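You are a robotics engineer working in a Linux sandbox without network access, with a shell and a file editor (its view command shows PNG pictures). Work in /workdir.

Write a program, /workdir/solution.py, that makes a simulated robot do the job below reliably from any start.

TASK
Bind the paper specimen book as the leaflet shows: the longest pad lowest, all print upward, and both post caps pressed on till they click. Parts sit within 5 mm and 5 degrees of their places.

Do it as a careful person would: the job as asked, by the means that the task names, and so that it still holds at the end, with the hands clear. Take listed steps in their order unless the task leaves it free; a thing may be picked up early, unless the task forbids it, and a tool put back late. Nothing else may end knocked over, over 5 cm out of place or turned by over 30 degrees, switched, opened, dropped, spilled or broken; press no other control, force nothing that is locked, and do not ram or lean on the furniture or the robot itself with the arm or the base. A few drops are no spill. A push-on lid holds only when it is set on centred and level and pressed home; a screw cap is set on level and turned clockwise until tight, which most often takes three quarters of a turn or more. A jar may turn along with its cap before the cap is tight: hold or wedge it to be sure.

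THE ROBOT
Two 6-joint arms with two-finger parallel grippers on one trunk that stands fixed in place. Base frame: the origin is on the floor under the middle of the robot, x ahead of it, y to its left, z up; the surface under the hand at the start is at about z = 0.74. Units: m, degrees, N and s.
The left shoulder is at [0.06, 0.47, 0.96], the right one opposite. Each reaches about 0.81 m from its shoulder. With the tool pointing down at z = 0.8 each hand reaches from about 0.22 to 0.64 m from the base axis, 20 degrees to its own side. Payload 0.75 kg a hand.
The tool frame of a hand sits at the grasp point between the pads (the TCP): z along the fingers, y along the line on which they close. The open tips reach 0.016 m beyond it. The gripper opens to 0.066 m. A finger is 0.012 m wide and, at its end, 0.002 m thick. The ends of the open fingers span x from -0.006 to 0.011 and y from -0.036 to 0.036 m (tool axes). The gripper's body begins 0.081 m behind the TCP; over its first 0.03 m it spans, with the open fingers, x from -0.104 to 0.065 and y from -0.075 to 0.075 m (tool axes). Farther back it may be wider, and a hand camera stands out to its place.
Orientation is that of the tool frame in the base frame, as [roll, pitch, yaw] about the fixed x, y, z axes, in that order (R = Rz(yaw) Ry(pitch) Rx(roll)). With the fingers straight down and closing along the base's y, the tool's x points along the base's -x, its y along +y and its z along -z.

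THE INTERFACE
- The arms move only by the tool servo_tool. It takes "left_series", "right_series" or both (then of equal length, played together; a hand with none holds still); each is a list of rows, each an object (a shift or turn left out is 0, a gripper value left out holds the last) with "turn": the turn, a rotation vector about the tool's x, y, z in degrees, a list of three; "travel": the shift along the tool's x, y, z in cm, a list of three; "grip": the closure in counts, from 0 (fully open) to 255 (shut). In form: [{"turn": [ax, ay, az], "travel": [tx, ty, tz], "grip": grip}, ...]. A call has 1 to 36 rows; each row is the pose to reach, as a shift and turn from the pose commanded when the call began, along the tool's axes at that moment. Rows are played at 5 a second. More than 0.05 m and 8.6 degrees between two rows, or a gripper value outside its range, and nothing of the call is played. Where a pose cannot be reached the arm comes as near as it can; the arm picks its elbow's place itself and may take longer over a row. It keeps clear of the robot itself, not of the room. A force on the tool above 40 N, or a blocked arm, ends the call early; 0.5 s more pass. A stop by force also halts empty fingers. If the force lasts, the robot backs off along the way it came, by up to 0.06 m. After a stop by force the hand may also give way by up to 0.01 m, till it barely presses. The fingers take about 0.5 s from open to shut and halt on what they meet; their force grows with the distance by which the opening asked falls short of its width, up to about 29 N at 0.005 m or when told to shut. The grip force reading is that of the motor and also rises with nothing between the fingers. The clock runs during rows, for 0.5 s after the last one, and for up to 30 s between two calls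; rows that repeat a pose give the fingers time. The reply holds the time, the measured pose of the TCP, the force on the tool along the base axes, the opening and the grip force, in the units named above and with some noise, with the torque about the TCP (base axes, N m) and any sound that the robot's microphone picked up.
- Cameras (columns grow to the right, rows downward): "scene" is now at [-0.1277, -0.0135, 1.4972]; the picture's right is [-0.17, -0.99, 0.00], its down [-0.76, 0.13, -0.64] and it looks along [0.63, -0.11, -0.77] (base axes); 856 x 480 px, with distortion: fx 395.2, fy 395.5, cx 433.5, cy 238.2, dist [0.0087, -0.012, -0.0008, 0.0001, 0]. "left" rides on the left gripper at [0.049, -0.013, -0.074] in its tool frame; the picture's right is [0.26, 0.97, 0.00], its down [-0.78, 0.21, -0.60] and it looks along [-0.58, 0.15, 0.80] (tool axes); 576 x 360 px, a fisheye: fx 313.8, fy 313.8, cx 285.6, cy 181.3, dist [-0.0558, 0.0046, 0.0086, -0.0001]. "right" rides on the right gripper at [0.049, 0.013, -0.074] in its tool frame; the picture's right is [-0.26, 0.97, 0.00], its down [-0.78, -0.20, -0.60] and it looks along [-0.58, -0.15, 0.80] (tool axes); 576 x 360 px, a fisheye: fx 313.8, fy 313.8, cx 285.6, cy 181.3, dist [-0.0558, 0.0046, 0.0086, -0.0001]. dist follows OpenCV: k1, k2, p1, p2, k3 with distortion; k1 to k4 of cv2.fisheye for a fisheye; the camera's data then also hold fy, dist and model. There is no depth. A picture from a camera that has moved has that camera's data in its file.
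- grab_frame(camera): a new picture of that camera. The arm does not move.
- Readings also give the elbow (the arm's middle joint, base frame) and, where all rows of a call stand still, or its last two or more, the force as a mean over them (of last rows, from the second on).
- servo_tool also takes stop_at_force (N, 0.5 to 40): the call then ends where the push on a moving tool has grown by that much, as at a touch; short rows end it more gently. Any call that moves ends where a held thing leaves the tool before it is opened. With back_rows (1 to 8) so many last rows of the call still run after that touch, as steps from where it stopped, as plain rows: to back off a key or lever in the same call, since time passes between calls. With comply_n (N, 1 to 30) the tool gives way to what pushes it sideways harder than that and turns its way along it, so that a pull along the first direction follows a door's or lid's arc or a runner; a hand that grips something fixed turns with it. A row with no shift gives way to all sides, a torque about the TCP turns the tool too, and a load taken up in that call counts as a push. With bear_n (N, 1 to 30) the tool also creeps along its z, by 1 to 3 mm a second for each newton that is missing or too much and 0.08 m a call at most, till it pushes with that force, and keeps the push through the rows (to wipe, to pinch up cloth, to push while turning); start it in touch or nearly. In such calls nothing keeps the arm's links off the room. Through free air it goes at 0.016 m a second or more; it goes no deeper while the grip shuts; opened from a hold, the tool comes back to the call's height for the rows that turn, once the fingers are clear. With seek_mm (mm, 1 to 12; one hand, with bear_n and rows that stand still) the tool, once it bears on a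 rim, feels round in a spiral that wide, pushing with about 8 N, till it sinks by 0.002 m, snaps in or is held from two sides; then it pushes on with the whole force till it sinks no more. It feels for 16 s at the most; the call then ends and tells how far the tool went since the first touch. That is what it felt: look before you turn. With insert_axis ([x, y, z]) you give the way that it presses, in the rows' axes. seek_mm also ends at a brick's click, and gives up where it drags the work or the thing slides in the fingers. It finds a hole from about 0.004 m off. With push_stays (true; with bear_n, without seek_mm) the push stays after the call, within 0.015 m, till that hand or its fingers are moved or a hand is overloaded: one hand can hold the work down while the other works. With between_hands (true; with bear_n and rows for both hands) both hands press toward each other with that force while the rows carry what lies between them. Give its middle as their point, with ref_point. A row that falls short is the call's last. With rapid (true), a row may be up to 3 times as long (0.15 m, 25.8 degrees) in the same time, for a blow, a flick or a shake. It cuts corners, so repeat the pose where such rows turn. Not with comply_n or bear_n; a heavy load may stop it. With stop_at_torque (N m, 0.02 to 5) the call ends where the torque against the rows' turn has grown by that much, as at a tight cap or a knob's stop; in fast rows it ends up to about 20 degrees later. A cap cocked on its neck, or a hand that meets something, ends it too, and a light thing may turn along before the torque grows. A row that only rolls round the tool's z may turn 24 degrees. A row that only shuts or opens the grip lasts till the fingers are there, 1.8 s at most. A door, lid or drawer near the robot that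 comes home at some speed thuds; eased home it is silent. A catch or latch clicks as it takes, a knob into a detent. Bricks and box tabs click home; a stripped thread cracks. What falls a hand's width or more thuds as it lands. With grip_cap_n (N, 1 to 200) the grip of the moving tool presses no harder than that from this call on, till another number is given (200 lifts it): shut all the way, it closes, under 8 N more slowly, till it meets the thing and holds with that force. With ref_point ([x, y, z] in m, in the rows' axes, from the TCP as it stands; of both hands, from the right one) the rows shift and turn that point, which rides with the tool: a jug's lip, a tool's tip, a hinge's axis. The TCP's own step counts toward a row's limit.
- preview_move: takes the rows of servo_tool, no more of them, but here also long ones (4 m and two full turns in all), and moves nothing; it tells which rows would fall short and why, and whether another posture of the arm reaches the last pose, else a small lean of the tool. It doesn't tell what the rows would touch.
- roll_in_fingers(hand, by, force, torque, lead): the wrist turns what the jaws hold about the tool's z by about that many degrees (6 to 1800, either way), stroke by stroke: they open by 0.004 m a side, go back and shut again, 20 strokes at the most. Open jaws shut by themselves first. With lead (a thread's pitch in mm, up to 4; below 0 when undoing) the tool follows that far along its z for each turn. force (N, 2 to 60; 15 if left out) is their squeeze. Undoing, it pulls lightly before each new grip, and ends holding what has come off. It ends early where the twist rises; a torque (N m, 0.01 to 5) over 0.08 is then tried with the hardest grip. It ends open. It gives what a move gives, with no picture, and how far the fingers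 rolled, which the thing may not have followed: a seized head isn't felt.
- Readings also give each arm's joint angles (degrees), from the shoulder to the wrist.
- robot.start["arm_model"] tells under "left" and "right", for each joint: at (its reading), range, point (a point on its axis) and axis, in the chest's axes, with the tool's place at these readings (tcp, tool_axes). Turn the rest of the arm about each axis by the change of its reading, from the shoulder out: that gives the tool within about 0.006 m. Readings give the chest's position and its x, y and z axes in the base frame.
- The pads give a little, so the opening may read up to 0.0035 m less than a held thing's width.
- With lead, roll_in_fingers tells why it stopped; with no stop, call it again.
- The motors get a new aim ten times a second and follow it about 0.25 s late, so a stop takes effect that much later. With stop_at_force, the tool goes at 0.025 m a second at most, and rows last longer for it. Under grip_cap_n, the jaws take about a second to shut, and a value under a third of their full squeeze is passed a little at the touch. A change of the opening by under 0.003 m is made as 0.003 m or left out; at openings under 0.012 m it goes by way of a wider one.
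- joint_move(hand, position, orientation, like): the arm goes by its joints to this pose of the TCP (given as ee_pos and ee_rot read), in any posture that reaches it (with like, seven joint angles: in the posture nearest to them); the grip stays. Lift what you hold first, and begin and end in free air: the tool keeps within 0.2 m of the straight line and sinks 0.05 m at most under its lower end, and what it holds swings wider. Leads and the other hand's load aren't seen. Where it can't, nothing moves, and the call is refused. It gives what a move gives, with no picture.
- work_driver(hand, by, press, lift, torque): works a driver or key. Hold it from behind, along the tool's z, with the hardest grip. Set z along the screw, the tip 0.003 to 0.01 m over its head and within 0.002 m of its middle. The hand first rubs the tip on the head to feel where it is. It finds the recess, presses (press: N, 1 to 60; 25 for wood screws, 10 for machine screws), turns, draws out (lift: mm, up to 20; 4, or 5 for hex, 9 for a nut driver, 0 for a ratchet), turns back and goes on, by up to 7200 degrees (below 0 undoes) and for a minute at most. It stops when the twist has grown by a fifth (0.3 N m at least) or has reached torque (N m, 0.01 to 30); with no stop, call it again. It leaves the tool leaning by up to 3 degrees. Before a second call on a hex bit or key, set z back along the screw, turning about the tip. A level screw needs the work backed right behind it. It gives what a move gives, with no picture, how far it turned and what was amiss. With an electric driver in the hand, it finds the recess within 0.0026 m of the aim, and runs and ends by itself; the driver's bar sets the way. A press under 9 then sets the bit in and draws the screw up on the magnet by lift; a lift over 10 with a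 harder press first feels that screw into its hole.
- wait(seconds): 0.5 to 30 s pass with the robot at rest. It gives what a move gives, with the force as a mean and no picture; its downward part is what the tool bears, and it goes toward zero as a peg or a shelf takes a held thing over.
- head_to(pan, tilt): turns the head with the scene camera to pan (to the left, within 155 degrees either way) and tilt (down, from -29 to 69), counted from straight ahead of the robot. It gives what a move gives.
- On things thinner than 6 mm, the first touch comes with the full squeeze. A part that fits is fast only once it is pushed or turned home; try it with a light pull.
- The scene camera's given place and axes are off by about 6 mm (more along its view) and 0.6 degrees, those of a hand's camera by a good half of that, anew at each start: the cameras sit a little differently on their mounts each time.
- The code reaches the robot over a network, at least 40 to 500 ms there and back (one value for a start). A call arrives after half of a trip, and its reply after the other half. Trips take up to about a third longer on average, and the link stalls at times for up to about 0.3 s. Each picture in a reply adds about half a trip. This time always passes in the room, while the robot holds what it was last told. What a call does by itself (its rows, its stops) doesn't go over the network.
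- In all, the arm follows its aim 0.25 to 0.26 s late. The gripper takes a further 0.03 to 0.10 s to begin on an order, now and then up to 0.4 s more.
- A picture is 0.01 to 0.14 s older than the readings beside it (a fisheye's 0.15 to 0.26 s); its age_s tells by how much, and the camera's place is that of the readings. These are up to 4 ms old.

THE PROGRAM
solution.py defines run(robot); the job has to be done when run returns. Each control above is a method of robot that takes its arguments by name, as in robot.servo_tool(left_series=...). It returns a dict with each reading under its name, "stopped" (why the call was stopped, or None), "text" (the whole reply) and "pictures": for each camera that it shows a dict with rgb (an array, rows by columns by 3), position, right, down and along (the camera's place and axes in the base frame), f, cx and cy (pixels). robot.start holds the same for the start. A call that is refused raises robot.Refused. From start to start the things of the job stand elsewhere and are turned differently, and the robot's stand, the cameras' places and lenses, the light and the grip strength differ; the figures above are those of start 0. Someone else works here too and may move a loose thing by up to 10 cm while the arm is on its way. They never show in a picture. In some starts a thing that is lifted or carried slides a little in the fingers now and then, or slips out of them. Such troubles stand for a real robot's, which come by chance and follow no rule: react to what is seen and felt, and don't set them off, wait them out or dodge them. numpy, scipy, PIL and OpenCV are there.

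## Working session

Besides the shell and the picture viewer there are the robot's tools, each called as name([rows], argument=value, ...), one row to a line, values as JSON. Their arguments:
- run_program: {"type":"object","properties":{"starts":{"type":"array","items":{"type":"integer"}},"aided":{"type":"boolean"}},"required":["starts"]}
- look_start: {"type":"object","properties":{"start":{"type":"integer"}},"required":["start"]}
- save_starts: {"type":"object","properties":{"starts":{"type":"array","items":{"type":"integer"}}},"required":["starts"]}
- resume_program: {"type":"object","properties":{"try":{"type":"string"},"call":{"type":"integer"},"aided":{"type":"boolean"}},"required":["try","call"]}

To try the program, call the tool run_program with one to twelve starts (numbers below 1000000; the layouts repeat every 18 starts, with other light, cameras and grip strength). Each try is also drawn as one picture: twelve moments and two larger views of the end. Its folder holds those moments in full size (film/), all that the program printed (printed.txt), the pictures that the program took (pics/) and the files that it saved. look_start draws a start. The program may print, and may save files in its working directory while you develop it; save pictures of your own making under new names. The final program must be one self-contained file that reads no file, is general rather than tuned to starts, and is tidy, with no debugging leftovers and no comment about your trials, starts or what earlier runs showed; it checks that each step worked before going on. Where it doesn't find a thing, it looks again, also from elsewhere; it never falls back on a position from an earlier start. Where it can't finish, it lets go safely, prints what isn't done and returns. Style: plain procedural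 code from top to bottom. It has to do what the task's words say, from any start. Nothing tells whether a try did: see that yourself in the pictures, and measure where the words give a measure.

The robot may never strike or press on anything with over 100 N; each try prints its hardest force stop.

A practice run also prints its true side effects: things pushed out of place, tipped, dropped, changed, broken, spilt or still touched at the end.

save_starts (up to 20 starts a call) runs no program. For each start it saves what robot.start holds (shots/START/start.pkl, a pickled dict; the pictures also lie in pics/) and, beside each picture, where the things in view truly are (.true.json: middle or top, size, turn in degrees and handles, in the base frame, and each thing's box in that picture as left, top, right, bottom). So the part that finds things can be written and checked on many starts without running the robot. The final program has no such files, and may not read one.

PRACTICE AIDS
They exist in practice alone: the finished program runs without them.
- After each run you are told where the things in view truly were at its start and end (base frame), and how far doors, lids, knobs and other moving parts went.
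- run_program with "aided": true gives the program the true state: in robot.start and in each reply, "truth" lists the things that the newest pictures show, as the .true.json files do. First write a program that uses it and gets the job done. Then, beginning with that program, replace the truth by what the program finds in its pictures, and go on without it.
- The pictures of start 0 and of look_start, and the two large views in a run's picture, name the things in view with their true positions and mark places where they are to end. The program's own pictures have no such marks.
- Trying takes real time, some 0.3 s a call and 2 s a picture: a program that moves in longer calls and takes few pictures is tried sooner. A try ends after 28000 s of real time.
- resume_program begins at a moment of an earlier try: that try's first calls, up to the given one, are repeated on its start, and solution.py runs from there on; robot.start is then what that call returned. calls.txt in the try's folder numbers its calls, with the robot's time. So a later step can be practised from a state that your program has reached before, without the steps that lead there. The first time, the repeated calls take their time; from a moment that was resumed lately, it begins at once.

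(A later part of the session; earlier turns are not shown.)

```bash
cd /workdir; ls -la . dev runs; cat dev/mot.py
```

```text
.:
total 110004
drwxr-xr-x  7 agent agent     4096 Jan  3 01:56 .
drwxr-xr-x 22 root  root      4096 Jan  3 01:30 ..
-rw-r--r--  1 agent agent 97396422 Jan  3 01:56 cal.pkl
drwxr-xr-x  2 agent agent     4096 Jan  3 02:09 dev
-rw-r--r--  1 agent agent  3303481 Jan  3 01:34 m0.png
-rw-r--r--  1 agent agent  3648083 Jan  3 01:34 m1.png
-rw-r--r--  1 agent agent  3469543 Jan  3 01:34 m2.png
drwxr-xr-x  2 agent agent     4096 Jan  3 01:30 pics
drwxr-xr-x  8 agent agent     4096 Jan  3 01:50 runs
drwxr-xr-x 20 agent agent     4096 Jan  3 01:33 shots
-rw-r--r--  1 agent agent     4944 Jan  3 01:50 solution.py
drwxr-xr-x  3 agent agent     4096 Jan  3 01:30 start0
-rw-r--r--  1 agent agent  1556802 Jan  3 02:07 v.png
-rw-r--r--  1 agent agent  3218810 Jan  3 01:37 v2.png

dev:
total 76
drwxr-xr-x 2 agent agent 4096 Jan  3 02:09 .
drwxr-xr-x 7 agent agent 4096 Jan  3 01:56 ..
-rw-r--r-- 1 agent agent  751 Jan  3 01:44 an1.py
-rw-r--r-- 1 agent agent  987 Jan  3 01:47 an2.py
-rw-r--r-- 1 agent agent 2179 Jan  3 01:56 an3.py
-rw-r--r-- 1 agent agent 1634 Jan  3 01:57 an4.py
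-rw-r--r-- 1 agent agent 1698 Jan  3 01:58 an5.py
-rw-r--r-- 1 agent agent 1288 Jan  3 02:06 an6.py
-rw-r--r-- 1 agent agent  777 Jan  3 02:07 an7.py
-rw-r--r-- 1 agent agent 3397 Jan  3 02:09 an8.py
-rw-r--r-- 1 agent agent 1772 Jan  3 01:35 base.py
-rw-r--r-- 1 agent agent  898 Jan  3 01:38 cam.py
-rw-r--r-- 1 agent agent 1244 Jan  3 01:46 col.py
-rw-r--r-- 1 agent agent 1323 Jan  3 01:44 kin.py
-rw-r--r-- 1 agent agent  630 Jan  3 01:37 mont.py
-rw-r--r-- 1 agent agent 3437 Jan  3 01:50 mot.py
-rw-r--r-- 1 agent agent  866 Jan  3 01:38 ov0.py
-rw-r--r-- 1 agent agent 6118 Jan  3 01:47 vis.py

runs:
total 32
drwxr-xr-x 8 agent agent 4096 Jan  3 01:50 .
drwxr-xr-x 7 agent agent 4096 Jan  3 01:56 ..
drwxr-xr-x 3 agent agent 4096 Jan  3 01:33 002_start1
drwxr-xr-x 4 agent agent 4096 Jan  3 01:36 003_start0
drwxr-xr-x 4 agent agent 4096 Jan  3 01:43 004_start0
drwxr-xr-x 4 agent agent 4096 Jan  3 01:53 005_start0
drwxr-xr-x 4 agent agent 4096 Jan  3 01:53 005_start13
drwxr-xr-x 4 agent agent 4096 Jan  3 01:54 005_start7
import pickle
from types import SimpleNamespace as Record
import cv2
import numpy as np
np.set_printoptions(precision=2, suppress=True, linewidth=200)
UPPER, FORE, HAND = 0.3058, 0.300, 0.200
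DEG = np.pi / 180

def rot(v):
    return cv2.Rodrigues(np.asarray(v, float))[0]
def rotvec(R):
    from scipy.spatial.transform import Rotation
    return Rotation.from_matrix(R[:3, :3]).as_rotvec()
def rot_y(a):
    c, s = np.cos(a), np.sin(a); return np.array([[c, 0, s], [0, 1, 0], [-s, 0, c]])
def rot_z(a):
    c, s = np.cos(a), np.sin(a); return np.array([[c, -s, 0], [s, c, 0], [0, 0, 1]])
def pose(p=(0, 0, 0), R=np.eye(3)):
    T = np.eye(4); T[:3, :3] = R; T[:3, 3] = p; return T
inv = np.linalg.inv
def down(yaw, pitch=0.0):
    return rot_z(yaw) @ rot_y(np.pi - pitch)
def fk(arm, q):
    A = rot_z(q[0]); F = A @ rot_y(q[1] + q[2]); R = F @ rot_z(q[3]) @ rot_y(q[4]) @ rot_z(q[5])
    return pose(arm.shoulder + UPPER * (A @ rot_y(q[1]))[:, 2] + FORE * F[:, 2] + HAND * R[:, 2], R)
def ik(arm, T):
    w = T[:3, 3] - HAND * T[:3, 2] - arm.shoulder
    d = min(np.linalg.norm(w), UPPER + FORE - 1e-6)
    bend = np.arccos((d * d - UPPER ** 2 - FORE ** 2) / (2 * UPPER * FORE))
    lift = np.arctan2(np.hypot(w[0], w[1]), w[2]) - np.arctan2(FORE * np.sin(bend), UPPER + FORE * np.cos(bend))
    az = np.arctan2(w[1], w[0])
    M = (rot_z(az) @ rot_y(lift + bend)).T @ T[:3, :3]
    return np.array([az, lift, bend, np.arctan2(M[1, 2], M[0, 2]), np.arccos(np.clip(M[2, 2], -1, 1)), np.arctan2(M[2, 1], -M[2, 0])])
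def read_pose(r, side):
    a = np.array(r[side + '_ee_rot']) * DEG
    return pose(r[side + '_ee_pos'], rot_z(a[2]) @ rot_y(a[1]) @ rot([a[0], 0, 0]))
def new_arm(robot, side):
    arm = Record(robot=robot, side=side, shoulder=np.array([0.06, 0.47 if side == 'left' else -0.47, 0.96]))
    take(arm, robot.start); arm.cmd = arm.T.copy(); return arm
def take(arm, r):
    arm.r = r; arm.T = read_pose(r, arm.side); arm.q = ik(arm, arm.T)
def jmove(arm, T):
    from scipy.spatial.transform import Rotation
    r = arm.robot.joint_move(hand=arm.side, position=list(map(float, T[:3, 3])), orientation=list(map(float, Rotation.from_matrix(T[:3, :3]).as_euler('xyz', degrees=True))))
    take(arm, r); arm.cmd = T.copy(); return r
def play(arm, poses, grip=None, **kw):
    while poses:
        rows = []; base = inv(arm.cmd)
        for T in poses[:36]:
            D = base @ T; v = rotvec(D) / DEG
            if np.linalg.norm(v) > 150: break
            rows.append(dict(turn=v.tolist(), travel=(100 * D[:3, 3]).tolist()))
            if grip is not None: rows[-1]['grip'] = grip
        r = arm.robot.servo_tool(**{arm.side + '_series': rows}, **kw)
        take(arm, r); arm.cmd = poses[len(rows) - 1]; poses = poses[len(rows):]
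        if r['stopped']: print('STOP', r['stopped']); arm.cmd = arm.T.copy(); break
    return r
def path(arm, T0, T1, step=0.04, turn=7.5):
    q0, q1 = ik(arm, T0), ik(arm, T1)
    Rs = [fk(arm, q0 + (q1 - q0) * s)[:3, :3] for s in np.linspace(0, 1, 13)]
    ang = max(np.linalg.norm(rotvec(a.T @ b)) for a, b in zip(Rs, Rs[1:])) * 12 / DEG
    n = int(max(1, np.ceil(np.linalg.norm(T1[:3, 3] - T0[:3, 3]) / step), np.ceil(ang / turn)))
    return [pose(T0[:3, 3] + (T1[:3, 3] - T0[:3, 3]) * s, fk(arm, q0 + (q1 - q0) * s)[:3, :3]) for s in np.arange(1, n + 1) / n]
def go(arm, T, hold=2, step=0.04, **kw):
    P = path(arm, arm.cmd, T, step)
    return play(arm, P + [T] * hold, **kw)
```

```bash
cd /workdir; cat dev/cam.py; cat dev/vis.py; cat solution.py | tail -80
```

```text
import numpy as np, cv2, json, pickle
from scipy.spatial.transform import Rotation as Rot
def camT(p):
    R=np.array([p['right'],p['down'],p['along']],float).T
    U,_,V=np.linalg.svd(R); T=np.eye(4); T[:3,:3]=U@V; T[:3,3]=p['position']; return T
def proj(p,Xc):
    Xc=np.asarray(Xc,float); x,y,z=Xc[...,0],Xc[...,1],Xc[...,2]; k=p['dist']
    if p['model']=='fisheye':
        r=np.hypot(x,y)+1e-12; th=np.arctan2(r,z); t2=th*th
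        s=th*(1+t2*(k[0]+t2*(k[1]+t2*(k[2]+t2*k[3]))))/r
        u,v=x*s,y*s
    else:
        a,b=x/z,y/z; r2=a*a+b*b; s=1+r2*(k[0]+r2*(k[1]+r2*k[4]))
        u=a*s+2*k[2]*a*b+k[3]*(r2+2*a*a); v=b*s+k[2]*(r2+2*b*b)+2*k[3]*a*b
    return np.stack([p['f']*u+p['cx'],p['fy']*v+p['cy']],-1)
def app(T,X): return np.asarray(X)@T[:3,:3].T+T[:3,3]
def mk(p,R):
    T=np.eye(4);T[:3,:3]=R;T[:3,3]=p;return T
def rz(a): return Rot.from_euler('z',a,degrees=True).as_matrix()
import sys; sys.path.insert(0,'dev')
from cam import *
W=0.056; TZ=0.74
DIM={'back board':(0.204,0.003,0.014),'green paper pad':(0.2,0.008,0.012),'pink paper pad':(0.181,0.008,0.012),'blue paper pad':(0.162,0.008,0.012),
'yellow paper pad':(0.143,0.008,0.012),'orange paper pad':(0.124,0.008,0.012),'white paper pad':(0.105,0.008,0.012),'front cover':(0.086,0.003,0.012),'spine bar':(0.024,0.008,0.012)}
HY=0.018; HR=0.003
def rim(name,holes=True,step=0.003):
    L,t,e=DIM[name]; P=[];N=[];K=[]
    for x,n,k in((-e,-1,0),(L-e,1,1)):
        for y in np.arange(-W/2+0.003,W/2-0.0029,step): P.append([x,y,t]);N.append([n,0,0]);K.append(k)
    for s in(-1,1):
        for x in np.arange(-e+0.003,L-e-0.0029,step): P.append([x,s*W/2,t]);N.append([0,s,0]);K.append(2+(s>0))
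        if holes and name!='back board':
            for a in np.arange(12)*np.pi/6:
                c=np.array([np.cos(a),np.sin(a),0]);P.append(np.array([0,s*HY,t])+HR*c);N.append(-c);K.append(4+(s>0))
    return np.array(P),np.array(N,float),np.array(K)
def samp(im,u):
    u=u.astype(np.float32); sh=u.shape[:-1]; u=u.reshape(-1,sh[-1],2)
    return cv2.remap(im,u[...,0],u[...,1],cv2.INTER_LINEAR,borderMode=cv2.BORDER_REPLICATE).reshape(*sh,-1)
def inpic(p,u,m=3):
    h,w=p['rgb'].shape[:2]; return (u[...,0]>m)&(u[...,0]<w-1-m)&(u[...,1]>m)&(u[...,1]<h-1-m)
def edges(p,im,Tco,name,reach,free,holes=True):
    P,N,K=rim(name,holes and reach<=3); L,t,e=DIM[name]
    X=app(Tco,P); u=proj(p,X); Tn=np.cross([0,0,1],N)
    tg=proj(p,app(Tco,P+1e-4*Tn))-u; sc=np.linalg.norm(tg,axis=1)*10; n=np.stack([tg[:,1],-tg[:,0]],1); n/=np.linalg.norm(n,axis=1)[:,None]
    o=proj(p,app(Tco,P+1e-4*N))-u; n*=np.sign((o*n).sum(1))[:,None]; nsc=(o*n).sum(1)*10
    ok=(X[:,2]>0.02)&inpic(p,u)&((K<4)|(nsc>1.0))
    g=np.stack(np.meshgrid(np.linspace(-e+0.004,L-e-0.004,20),np.linspace(-0.022,0.022,6),[t]),-1).reshape(-1,3)
    Xg=app(Tco,g); ug=proj(p,Xg); vg=(Xg[:,2]>0.02)&inpic(p,ug); vg[vg]=samp(free,ug[None,vg])[0,:,0]>0.9 if vg.any() else []
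    if vg.sum()<6 or ok.sum()<5: return None
    col=np.median(samp(im,ug[None,vg])[0],0)
    P,u,n,K,sc=P[ok],u[ok],n[ok],K[ok],sc[ok]
    s=np.arange(-reach-3,reach+3.01,0.5); uu=u[:,None]+s[None,:,None]*n[:,None]
    pr=samp(im,uu); fr=(samp(free,uu)[...,0]>0.99)&inpic(p,uu,1)
    d=np.linalg.norm(pr-col,axis=2)
    gr=np.zeros_like(d); gr[:,1:-1]=np.linalg.norm(pr[:,2:]-pr[:,:-2],axis=2)
    i=np.arange(6,len(s)-6)
    score=np.minimum(gr[:,i],25+0.1*gr[:,i])*np.exp(-(np.minimum(d[:,i-3],d[:,i-4])/22)**2)*(d[:,i+3]>d[:,i-3]+6)*fr[:,i+4]*fr[:,i-4]*(gr[:,i]>=gr[:,i-1])*(gr[:,i]>=gr[:,i+1])*np.exp(-0.5*(s[i]/reach)**2)
    b=i[score.argmax(1)]; r=np.arange(len(b)); good=score.max(1)>4
    w=np.stack([gr[r,b+k] for k in(-2,-1,0,1,2)],1); w=np.maximum(w-0.5*w[:,2:3],0); off=s[b]+(w*np.array([-1,-.5,0,.5,1])).sum(1)/(w.sum(1)+1e-9)
    return dict(P=P[good],u=(u+off[:,None]*n)[good],n=n[good],K=K[good],w=np.minimum(1,sc[good]),name=name)
def dproj(p,X):
    u=proj(p,X); return u,np.stack([(proj(p,X+1e-6*e)-u)/1e-6 for e in np.eye(3)],-1)
def bump(T,d):
    return mk(T[:3,3]+d[:3],Rot.from_rotvec(d[3:]).as_matrix()@T[:3,:3])
def terms(p,Twc,Two,m):
    Xw=app(Two,m['P']); Xc=app(np.linalg.inv(Twc),Xw); u,J=dproj(p,Xc)
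    r=((m['u']-u)*m['n']).sum(1); a=np.einsum('ni,nij->nj',m['n'],J)@Twc[:3,:3].T
    Jo=np.hstack([a,np.cross(Xw-Two[:3,3],a)]); Jc=-np.hstack([a,np.cross(Xw-Twc[:3,3],a)])
    return r,Jc,Jo
def truth_poses(things):
    out={}
    for t in things:
        if t['name'] in DIM:
            L,th,e=DIM[t['name']]; R=rz(t['yaw'])
            out[t['name']]=mk(np.array([*t['centre'][:2],t['foot_top_z'][0]])-R[:,0]*(L/2-e),R)
    return out
def prep(p):
    im=cv2.GaussianBlur(p['rgb'].astype(np.float32),(0,0),0.6)
    dark=(cv2.GaussianBlur(im,(0,0),1).max(2)<75).astype(np.uint8)
    dark=cv2.dilate(cv2.morphologyEx(dark,cv2.MORPH_OPEN,np.ones((7,7))),np.ones((7,7)))
    return im,(1-dark).astype(np.float32)
def bundle(pics,Tc,To,reaches=(20,20,12,8,4,3,2,2),osig=(0.0004,0.005),verbose=False):
    names=list(To); T0=dict(To); To=dict(To); Tc=list(Tc); Tc0=list(Tc); pre=[prep(p) for p in pics]; n=len(pics)
    for reach in reaches:
        M=[[m for m in (edges(p,pre[i][0],np.linalg.inv(Tc[i])@To[k],k,reach,pre[i][1]) for k in names) if m is not None and len(m['P'])>3] for i,p in enumerate(pics)]
        for it in range(4):
            Nn=6*n+3*len(names); H=np.zeros((Nn,Nn)); g=np.zeros(Nn); rs=[]
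            for i,p in enumerate(pics):
                ri=[]
                for m in M[i]:
                    r,Jc,Jo=terms(p,Tc[i],To[m['name']],m); c=max(0.4,reach/5); w=m['w']/(1+(r/c)**2)/c**2
                    J=np.hstack([Jc,Jo[:,[0,1,5]]]); j=6*n+3*names.index(m['name']); ix=np.r_[6*i:6*i+6,j:j+3]
                    H[np.ix_(ix,ix)]+=J.T@(J*w[:,None]); g[ix]+=J.T@(w*r); ri.append(r); m['r']=r
                rs.append(np.concatenate(ri) if ri else np.zeros(1))
                wp=1/np.array([.01]*3+[.06]*3)**2; e=np.r_[Tc0[i][:3,3]-Tc[i][:3,3],Rot.from_matrix(Tc0[i][:3,:3]@Tc[i][:3,:3].T).as_rotvec()]
                ix=np.arange(6*i,6*i+6); H[ix,ix]+=wp; g[ix]+=wp*e
            for k,nm in enumerate(names):
                wp=1/np.array([osig[0],osig[0],osig[1]])**2*(100 if reach>5 else 1); e=np.r_[(T0[nm]-To[nm])[:2,3],Rot.from_matrix(T0[nm][:3,:3]@To[nm][:3,:3].T).as_rotvec()[2]]
                ix=np.arange(6*n+3*k,6*n+3*k+3); H[ix,ix]+=wp; g[ix]+=wp*e
            d=np.linalg.solve(H,g)
            Tc=[bump(Tc[i],d[6*i:6*i+6]) for i in range(n)]
            for k,nm in enumerate(names):
                x=d[6*n+3*k:6*n+3*k+3]; To[nm]=bump(To[nm],np.array([x[0],x[1],0,0,0,x[2]]))
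    return Tc,To,M,rs
def draw(p,Twc,To,M,s=2):
    im=cv2.resize(p['rgb'][...,::-1],None,fx=s,fy=s,interpolation=cv2.INTER_CUBIC)
    for k,T in To.items():
        X=app(np.linalg.inv(Twc)@T,rim(k)[0]); 
        for u in proj(p,X[X[:,2]>0.02]): cv2.circle(im,tuple(np.round((u+.5)*s-.5).astype(int)),1,(0,0,255),-1)
    for m in M:
        for u in m['u']: cv2.circle(im,tuple(np.round((u+.5)*s-.5).astype(int)),1,(0,255,0),-1)
    return im
def rot_z(a):
    c, s = np.cos(a), np.sin(a); return np.array([[c, -s, 0], [s, c, 0], [0, 0, 1]])
def pose(p=(0, 0, 0), R=np.eye(3)):
    T = np.eye(4); T[:3, :3] = R; T[:3, 3] = p; return T
inv = np.linalg.inv
def down(yaw, pitch=0.0):
    return rot_z(yaw) @ rot_y(np.pi - pitch)
def fk(arm, q):
    A = rot_z(q[0]); F = A @ rot_y(q[1] + q[2]); R = F @ rot_z(q[3]) @ rot_y(q[4]) @ rot_z(q[5])
    return pose(arm.shoulder + UPPER * (A @ rot_y(q[1]))[:, 2] + FORE * F[:, 2] + HAND * R[:, 2], R)
def ik(arm, T):
    w = T[:3, 3] - HAND * T[:3, 2] - arm.shoulder
    d = min(np.linalg.norm(w), UPPER + FORE - 1e-6)
    bend = np.arccos((d * d - UPPER ** 2 - FORE ** 2) / (2 * UPPER * FORE))
    lift = np.arctan2(np.hypot(w[0], w[1]), w[2]) - np.arctan2(FORE * np.sin(bend), UPPER + FORE * np.cos(bend))
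    az = np.arctan2(w[1], w[0])
    M = (rot_z(az) @ rot_y(lift + bend)).T @ T[:3, :3]
    return np.array([az, lift, bend, np.arctan2(M[1, 2], M[0, 2]), np.arccos(np.clip(M[2, 2], -1, 1)), np.arctan2(M[2, 1], -M[2, 0])])
def read_pose(r, side):
    a = np.array(r[side + '_ee_rot']) * DEG
    return pose(r[side + '_ee_pos'], rot_z(a[2]) @ rot_y(a[1]) @ rot([a[0], 0, 0]))
def new_arm(robot, side):
    arm = Record(robot=robot, side=side, shoulder=np.array([0.06, 0.47 if side == 'left' else -0.47, 0.96]))
    take(arm, robot.start); arm.cmd = arm.T.copy(); return arm
def take(arm, r):
    arm.r = r; arm.T = read_pose(r, arm.side); arm.q = ik(arm, arm.T)
def jmove(arm, T):
    from scipy.spatial.transform import Rotation
    r = arm.robot.joint_move(hand=arm.side, position=list(map(float, T[:3, 3])), orientation=list(map(float, Rotation.from_matrix(T[:3, :3]).as_euler('xyz', degrees=True))))
    take(arm, r); arm.cmd = T.copy(); return r
def play(arm, poses, grip=None, **kw):
    while poses:
        rows = []; base = inv(arm.cmd)
        for T in poses[:36]:
            D = base @ T; v = rotvec(D) / DEG
            if np.linalg.norm(v) > 150: break
            rows.append(dict(turn=v.tolist(), travel=(100 * D[:3, 3]).tolist()))
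            if grip is not None: rows[-1]['grip'] = grip
        r = arm.robot.servo_tool(**{arm.side + '_series': rows}, **kw)
        take(arm, r); arm.cmd = poses[len(rows) - 1]; poses = poses[len(rows):]
        if r['stopped']: print('STOP', r['stopped']); arm.cmd = arm.T.copy(); break
    return r
def path(arm, T0, T1, step=0.04, turn=7.5):
    q0, q1 = ik(arm, T0), ik(arm, T1)
    Rs = [fk(arm, q0 + (q1 - q0) * s)[:3, :3] for s in np.linspace(0, 1, 13)]
    ang = max(np.linalg.norm(rotvec(a.T @ b)) for a, b in zip(Rs, Rs[1:])) * 12 / DEG
    n = int(max(1, np.ceil(np.linalg.norm(T1[:3, 3] - T0[:3, 3]) / step), np.ceil(ang / turn)))
    return [pose(T0[:3, 3] + (T1[:3, 3] - T0[:3, 3]) * s, fk(arm, q0 + (q1 - q0) * s)[:3, :3]) for s in np.arange(1, n + 1) / n]
def go(arm, T, hold=2, step=0.04, **kw):
    P = path(arm, arm.cmd, T, step)
    return play(arm, P + [T] * hold, **kw)

def run(robot):
    log = []
    arms = [new_arm(robot, s) for s in ('left', 'right')]
    park = lambda a: pose([0.28, np.sign(a.shoulder[1]) * 0.55, 1.05], down(0))
    for a in arms:
        go(a, park(a)); r = jmove(a, park(a)); print(r['text'][:100], (a.T - a.cmd)[:3, 3] * 1000, r['clock'])
    scenes = []
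    for pan, tilt in ((0, 50), (20, 50), (-20, 50)):
        r = robot.head_to(pan=pan, tilt=tilt); print(r.keys())
        scenes.append(robot.grab_frame(camera='scene'))
    things = [t for t in scenes[0]['truth'] if 'pad' in t['name'] or 'board' in t['name']]
    rng = np.random.default_rng(1)
    for a in arms:
        n = 0
        while n < 26:
            t = things[rng.integers(len(things))]
            yaw = rng.uniform(-np.pi, np.pi)
            p = np.array([*t['centre'][:2], rng.uniform(0.87, 0.93)]) - rng.uniform(0, 0.1) * np.array([np.cos(yaw), np.sin(yaw), 0])
            T = pose(p, down(yaw, rng.choice([0, 0, 15, -15]) * DEG)); q = ik(a, T)
            if q[2] < 25 * DEG or abs(q[5]) > 165 * DEG or p[0] > 0.56 or p[0] < 0.27 or q[2] > 150 * DEG: continue
            n += 1
            q0 = a.q
            go(a, T, hold=5)
            e = dict(h=a.side, T=a.T, q=a.q, qc=ik(a, T), q0=q0, r={k: v for k, v in a.r.items() if k not in ('truth', 'text')})
            e['pic'] = robot.grab_frame(camera=a.side)['pictures'][a.side]
            log.append(e)
        go(a, park(a))
    pickle.dump(dict(log=log, start=robot.start, scenes=scenes), open('log2.pkl', 'wb'))
```

View /workdir/start0/pics/000_scene.png

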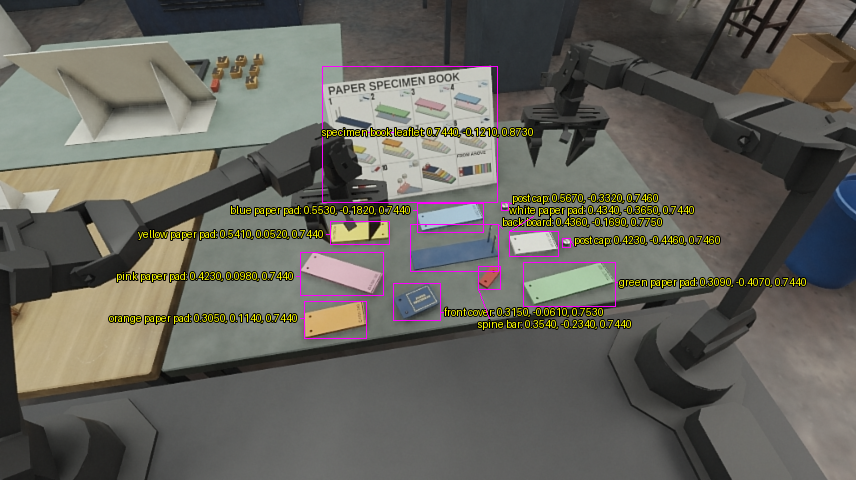

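```bash
cd /workdir; cat > dev/lay.py <<'E'
import json,numpy as np,cv2,glob,pickle
DIM={'back board':.204,'green paper pad':.2,'pink paper pad':.181,'blue paper pad':.162,'yellow paper pad':.143,'orange paper pad':.124,'white paper pad':.105,'front cover':.086,'spine bar':.024,'post cap':.018,'specimen book leaflet':0}
COL={'back board':(110,70,40),'green paper pad':(120,220,120),'pink paper pad':(200,170,240),'blue paper pad':(240,200,150),'yellow paper pad':(100,230,230),'orange paper pad':(50,160,240),'white paper pad':(255,255,255),'front cover':(140,60,20),'spine bar':(30,30,220),'post cap':(0,0,0)}
ims=[]
for s in range(18):
    th={}
    for f in glob.glob(f'shots/{s}/pics/000_*.true.json'):
        d=json.load(open(f)); d=d if isinstance(d,list) else d['things']
        for t in d: th[(t['name'],tuple(np.round(t['centre'],2)))]=t
    im=np.full((330,640,3),170,np.uint8)
    P=lambda x,y:(int(320-y*480),int(330-(x-0.12)*480))
    for sy in(.47,-.47):
        for r in(.56,.6): cv2.circle(im,P(.06,sy),int(r*480),(120,120,120),1)
    for t in th.values():
        n=t['name']
        if n not in DIM: continue
        c=np.array(t['centre'][:2]); a=np.radians(t['yaw']); u=np.array([np.cos(a),np.sin(a)]); v=np.array([-u[1],u[0]])
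        if n=='post cap': cv2.circle(im,P(*c),4,(0,0,0),-1); continue
        if 'leaflet' in n:
            L,W=t['size'][:2]; cv2.polylines(im,[np.array([P(*(c+i*u*L/2+j*v*W/2)) for i,j in((1,1),(1,-1),(-1,-1),(-1,1))])],True,(0,0,0),2); continue
        L=DIM[n]; cv2.fillPoly(im,[np.array([P(*(c+i*u*L/2+j*v*.028)) for i,j in((1,1),(1,-1),(-1,-1),(-1,1))])],COL[n])
        for j in(1,-1): cv2.circle(im,P(*(c-u*(L/2-.012)+j*v*.017)),2,(0,0,0),-1)
    cv2.putText(im,str(s),(5,20),0,.7,(0,0,0),2); cv2.rectangle(im,(0,0),(639,329),(0,0,0)); ims.append(im)
cv2.imwrite('v.png',np.vstack([np.hstack(ims[i:i+3]) for i in range(0,18,3)]))
print(list(th.values())[:3])
E
python dev/lay.py
```

```text
[{'name': 'back board', 'centre': [0.599, 0.091, 0.775], 'size': [0.204, 0.056, 0.07], 'yaw': 153.0, 'tilt': 0, 'foot_top_z': [0.74, 0.81], 'box': [166, 146, 271, 266]}, {'name': 'green paper pad', 'centre': [0.354, -0.176, 0.744], 'size': [0.2, 0.056, 0.008], 'yaw': -91.0, 'tilt': 0, 'foot_top_z': [0.74, 0.748], 'box': [12, -34, 145, 78]}, {'name': 'pink paper pad', 'centre': [0.496, 0.299, 0.744], 'size': [0.181, 0.056, 0.008], 'yaw': -100.0, 'tilt': 0, 'foot_top_z': [0.74, 0.748], 'box': [300, 138, 385, 208]}]
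```

View /workdir/v.png

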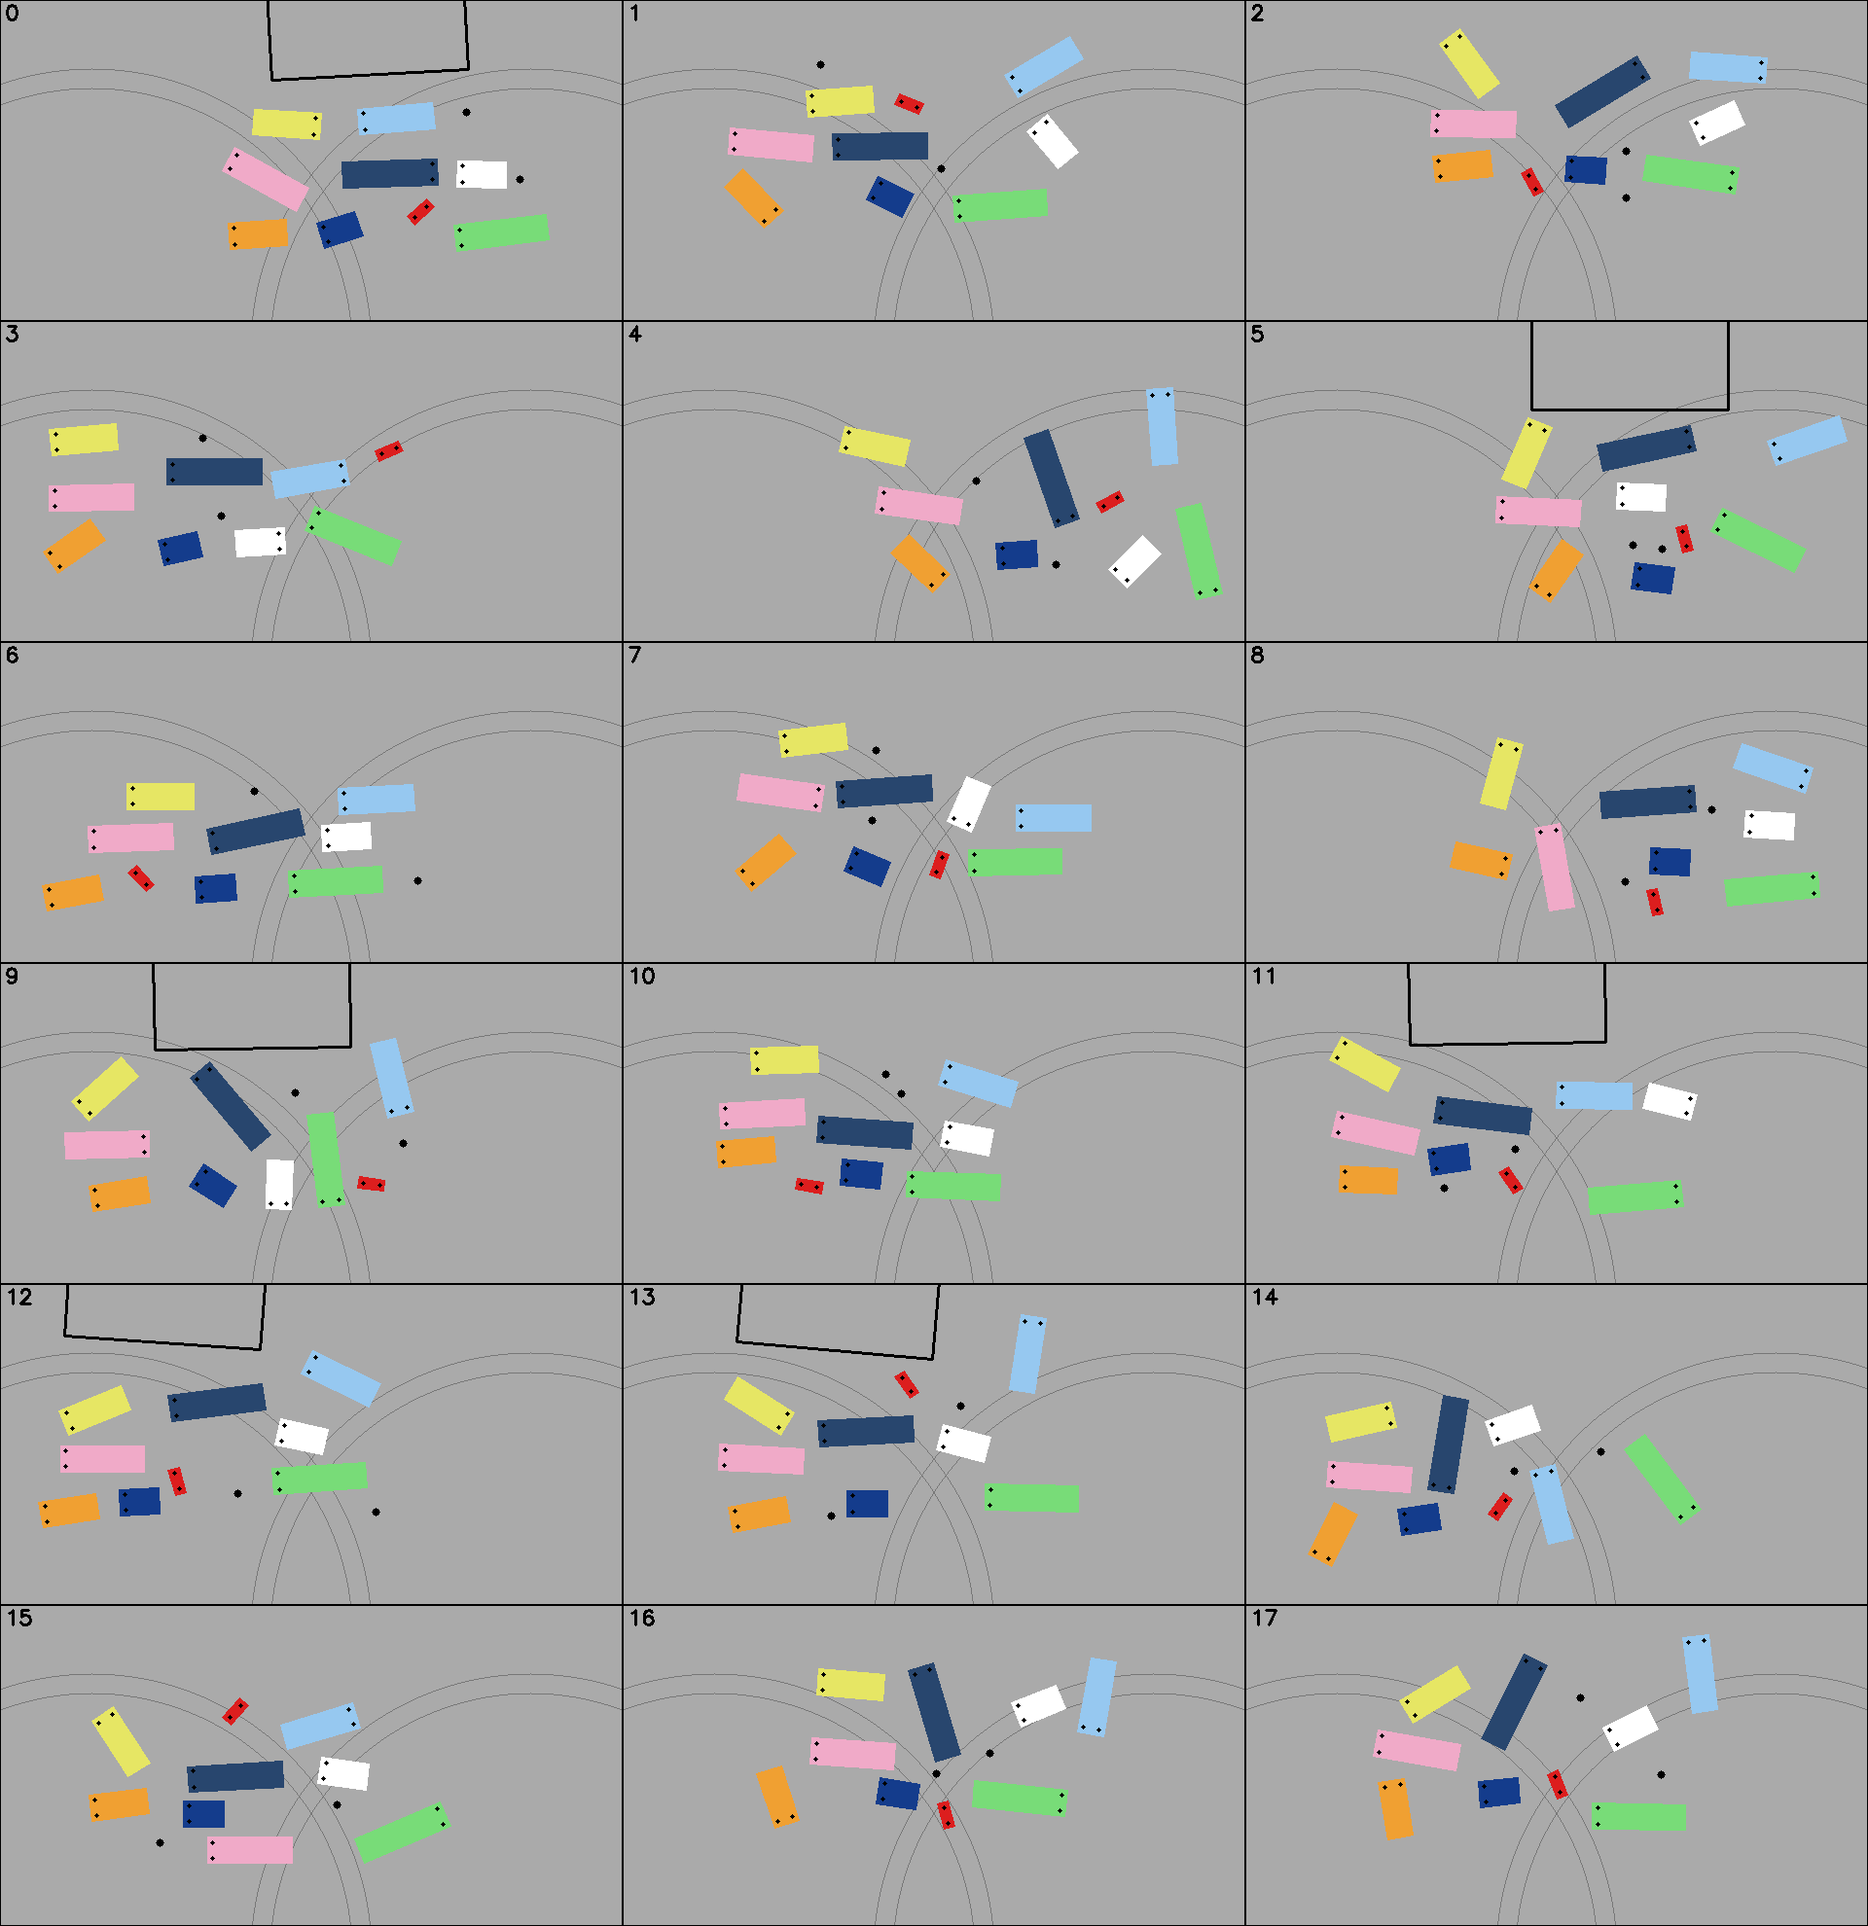

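```bash
cd /workdir; ls runs/003_start0/pics | head -50; cat dev/mont.py; python dev/mont.py v.png 3 1 $(ls runs/003_start0/pics/*right.png | tail -9); cat dev/an8.py
```

```text
000_left.json
000_left.png
000_right.json
000_right.png
000_scene.json
000_scene.png
003_right.json
003_right.png
006_right.json
006_right.png
008_right.json
008_right.png
010_right.json
010_right.png
012_right.json
012_right.png
015_right.json
015_right.png
017_right.json
017_right.png
019_right.json
019_right.png
022_right.json
022_right.png
024_right.json
024_right.png
027_right.json
027_right.png
029_right.json
029_right.png
031_right.json
031_right.png
033_scene.json
033_scene.png
import sys,cv2,numpy as np
# usage: mont.py out cols scale files...
out,cols,sc=sys.argv[1],int(sys.argv[2]),float(sys.argv[3])
ims=[]
for f in sys.argv[4:]:
    im=cv2.imread(f); im=cv2.resize(im,None,fx=sc,fy=sc,interpolation=cv2.INTER_CUBIC if sc>1 else cv2.INTER_AREA)
    cv2.putText(im,f.split('/')[-1],(4,14),0,0.5,(0,255,255),1); ims.append(im)
H=max(i.shape[0] for i in ims);W=max(i.shape[1] for i in ims)
ims=[cv2.copyMakeBorder(i,0,H-i.shape[0],0,W-i.shape[1],0) for i in ims]
while len(ims)%cols: ims.append(np.zeros_like(ims[0]))
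cv2.imwrite(out,np.vstack([np.hstack(ims[i:i+cols]) for i in range(0,len(ims),cols)]))
from vis import *
from scipy.optimize import least_squares
import mot
np.set_printoptions(precision=2,suppress=True,linewidth=200)
def fpts(g,d=np.arange(0.002,0.034,0.002)):
    x1,x2,s1,s2,a,t0,s3,zt=g; P=[];Q=[]
    for sg in (1,-1):
        y=sg*(0.033+a)
        for dd in d:
            P.append([x1-s1*dd,y,zt-dd]); Q.append([x1-s1*(dd+1e-3),y,zt-dd-1e-3])
            P.append([x2+s2*dd,y+sg*(t0+s3*dd),zt-dd]); Q.append([x2+s2*(dd+1e-3),y+sg*(t0+s3*(dd+1e-3)),zt-dd-1e-3])
        for f in np.linspace(.2,.8,7): P.append([x1+(x2-x1)*f,y,zt]);Q.append([x1+(x2-x1)*f+1e-3,y,zt])
    return np.array(P),np.array(Q)
g=np.array([-0.002,0.008,0.22,0.3,0.001,0.002,0.1,0.016])
data=[]
for h in ('left','right'):
    for s in range(18):
        d=pickle.load(open(f'shots/{s}/start.pkl','rb')); p=d['pictures'][h]; m=d['arm_model'][h]
        Tt=mot.read_pose(d,h); X=np.linalg.inv(Tt)@camT(p); im=cv2.GaussianBlur(p['rgb'].astype(np.float32).max(2),(0,0),.7)
        data.append(dict(p=p,X=X,im=im,e=np.zeros(6)))
def uv(D,g,e):
    P,Q=fpts(g); Ti=np.linalg.inv(bump(D['X'],e)); u=proj(D['p'],app(Ti,P)); t=proj(D['p'],app(Ti,Q))-u
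    n=np.stack([t[:,1],-t[:,0]],1); n/=np.linalg.norm(n,axis=1)[:,None]
    C=P.copy(); C[:,0]=0.004; C[:,1]=np.sign(C[:,1])*0.0345; C[:,2]-=0.002
    n*=np.sign(((u-proj(D['p'],app(Ti,C)))*n).sum(1))[:,None]; return u,n
for D in data:
    G=np.stack(np.meshgrid(*[np.arange(-.007,.0071,.001)]*2,np.arange(-.006,.0061,.002)),-1).reshape(-1,3); u,n=uv(D,g,np.zeros(6)); P=fpts(g)[0]
    U=proj(D['p'],app(np.linalg.inv(D['X']),P[None]-G[:,None]))
    sc=np.clip(samp(D['im'],U+3*n)-samp(D['im'],U-3*n),-60,60).sum((1,2)); D['e'][:3]=G[sc.argmax()]
for reach in (8,5,3,2):
    for D in data:
        u,n=uv(D,g,D['e']); s=np.arange(-reach,reach+.1,.25); pr=samp(D['im'],u[:,None]+s[None,:,None]*n[:,None])[...,0]; gr=pr[:,4:]-pr[:,:-4]
        D['u']=u+s[2:-2][gr.argmax(1)][:,None]*n; D['w']=(gr.max(1)>10)*1.; D['n']=n
    def res(x):
        gg=x[:8]; r=[(gg[7]-0.016)/0.0001,(gg[4]+gg[5]-0.003)/0.0005]
        for i,D in enumerate(data):
            e=x[8+6*i:14+6*i]; u=proj(D['p'],app(np.linalg.inv(bump(D['X'],e)),fpts(gg)[0])); r+=list(((D['u']-u)*D['n']).sum(1)*D['w']/0.5)+list(e/([.002]*3+[.004]*3))
        return np.array(r)
    x0=np.r_[g,np.concatenate([D['e'] for D in data])]; nr=len(fpts(g)[0])+6; S=np.zeros((2+nr*36,len(x0))); S[:,:8]=1
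    for i in range(36): S[2+nr*i:2+nr*(i+1),8+6*i:14+6*i]=1
    f=least_squares(res,x0,loss='soft_l1',jac_sparsity=S,x_scale='jac',max_nfev=25); g=f.x[:8]
    for i,D in enumerate(data): D['e']=f.x[8+6*i:14+6*i]
    print(np.round(g*1000,2),np.median(np.abs(f.fun))*.5)
E=np.array([D['e'] for D in data])*([1000]*3+[57.3]*3); print(E[:18].mean(0),E[18:].mean(0),E.std(0)); print(E[[0,18,7,25,13,31]])
# friction
out=pickle.load(open('cal.pkl','rb'))
for j in range(6):
    A=[];b=[]
    for (s,h),o in out.items():
        arm=mot.Record(shoulder=np.array([0.06,0.47 if h=='left' else -0.47,0.96]))
        for e in o['E']:
            q=e['q']; sg=np.sign(e['qc'][j]-e['q0'][j]); 
            if abs(e['qc'][j]-e['q0'][j])<0.07: continue
            r=0.3058*np.sin(q[1])+0.3*np.sin(q[1]+q[2]) if j!=2 else np.sin(q[1]+q[2])
            A.append([1,r,sg,sg*r]); b.append(np.degrees(e['qc'][j]-q[j]))
    A=np.array(A);b=np.array(b); c=np.linalg.lstsq(A,b,rcond=None)[0]; print(j,c,(A@c-b).std().round(2))
```

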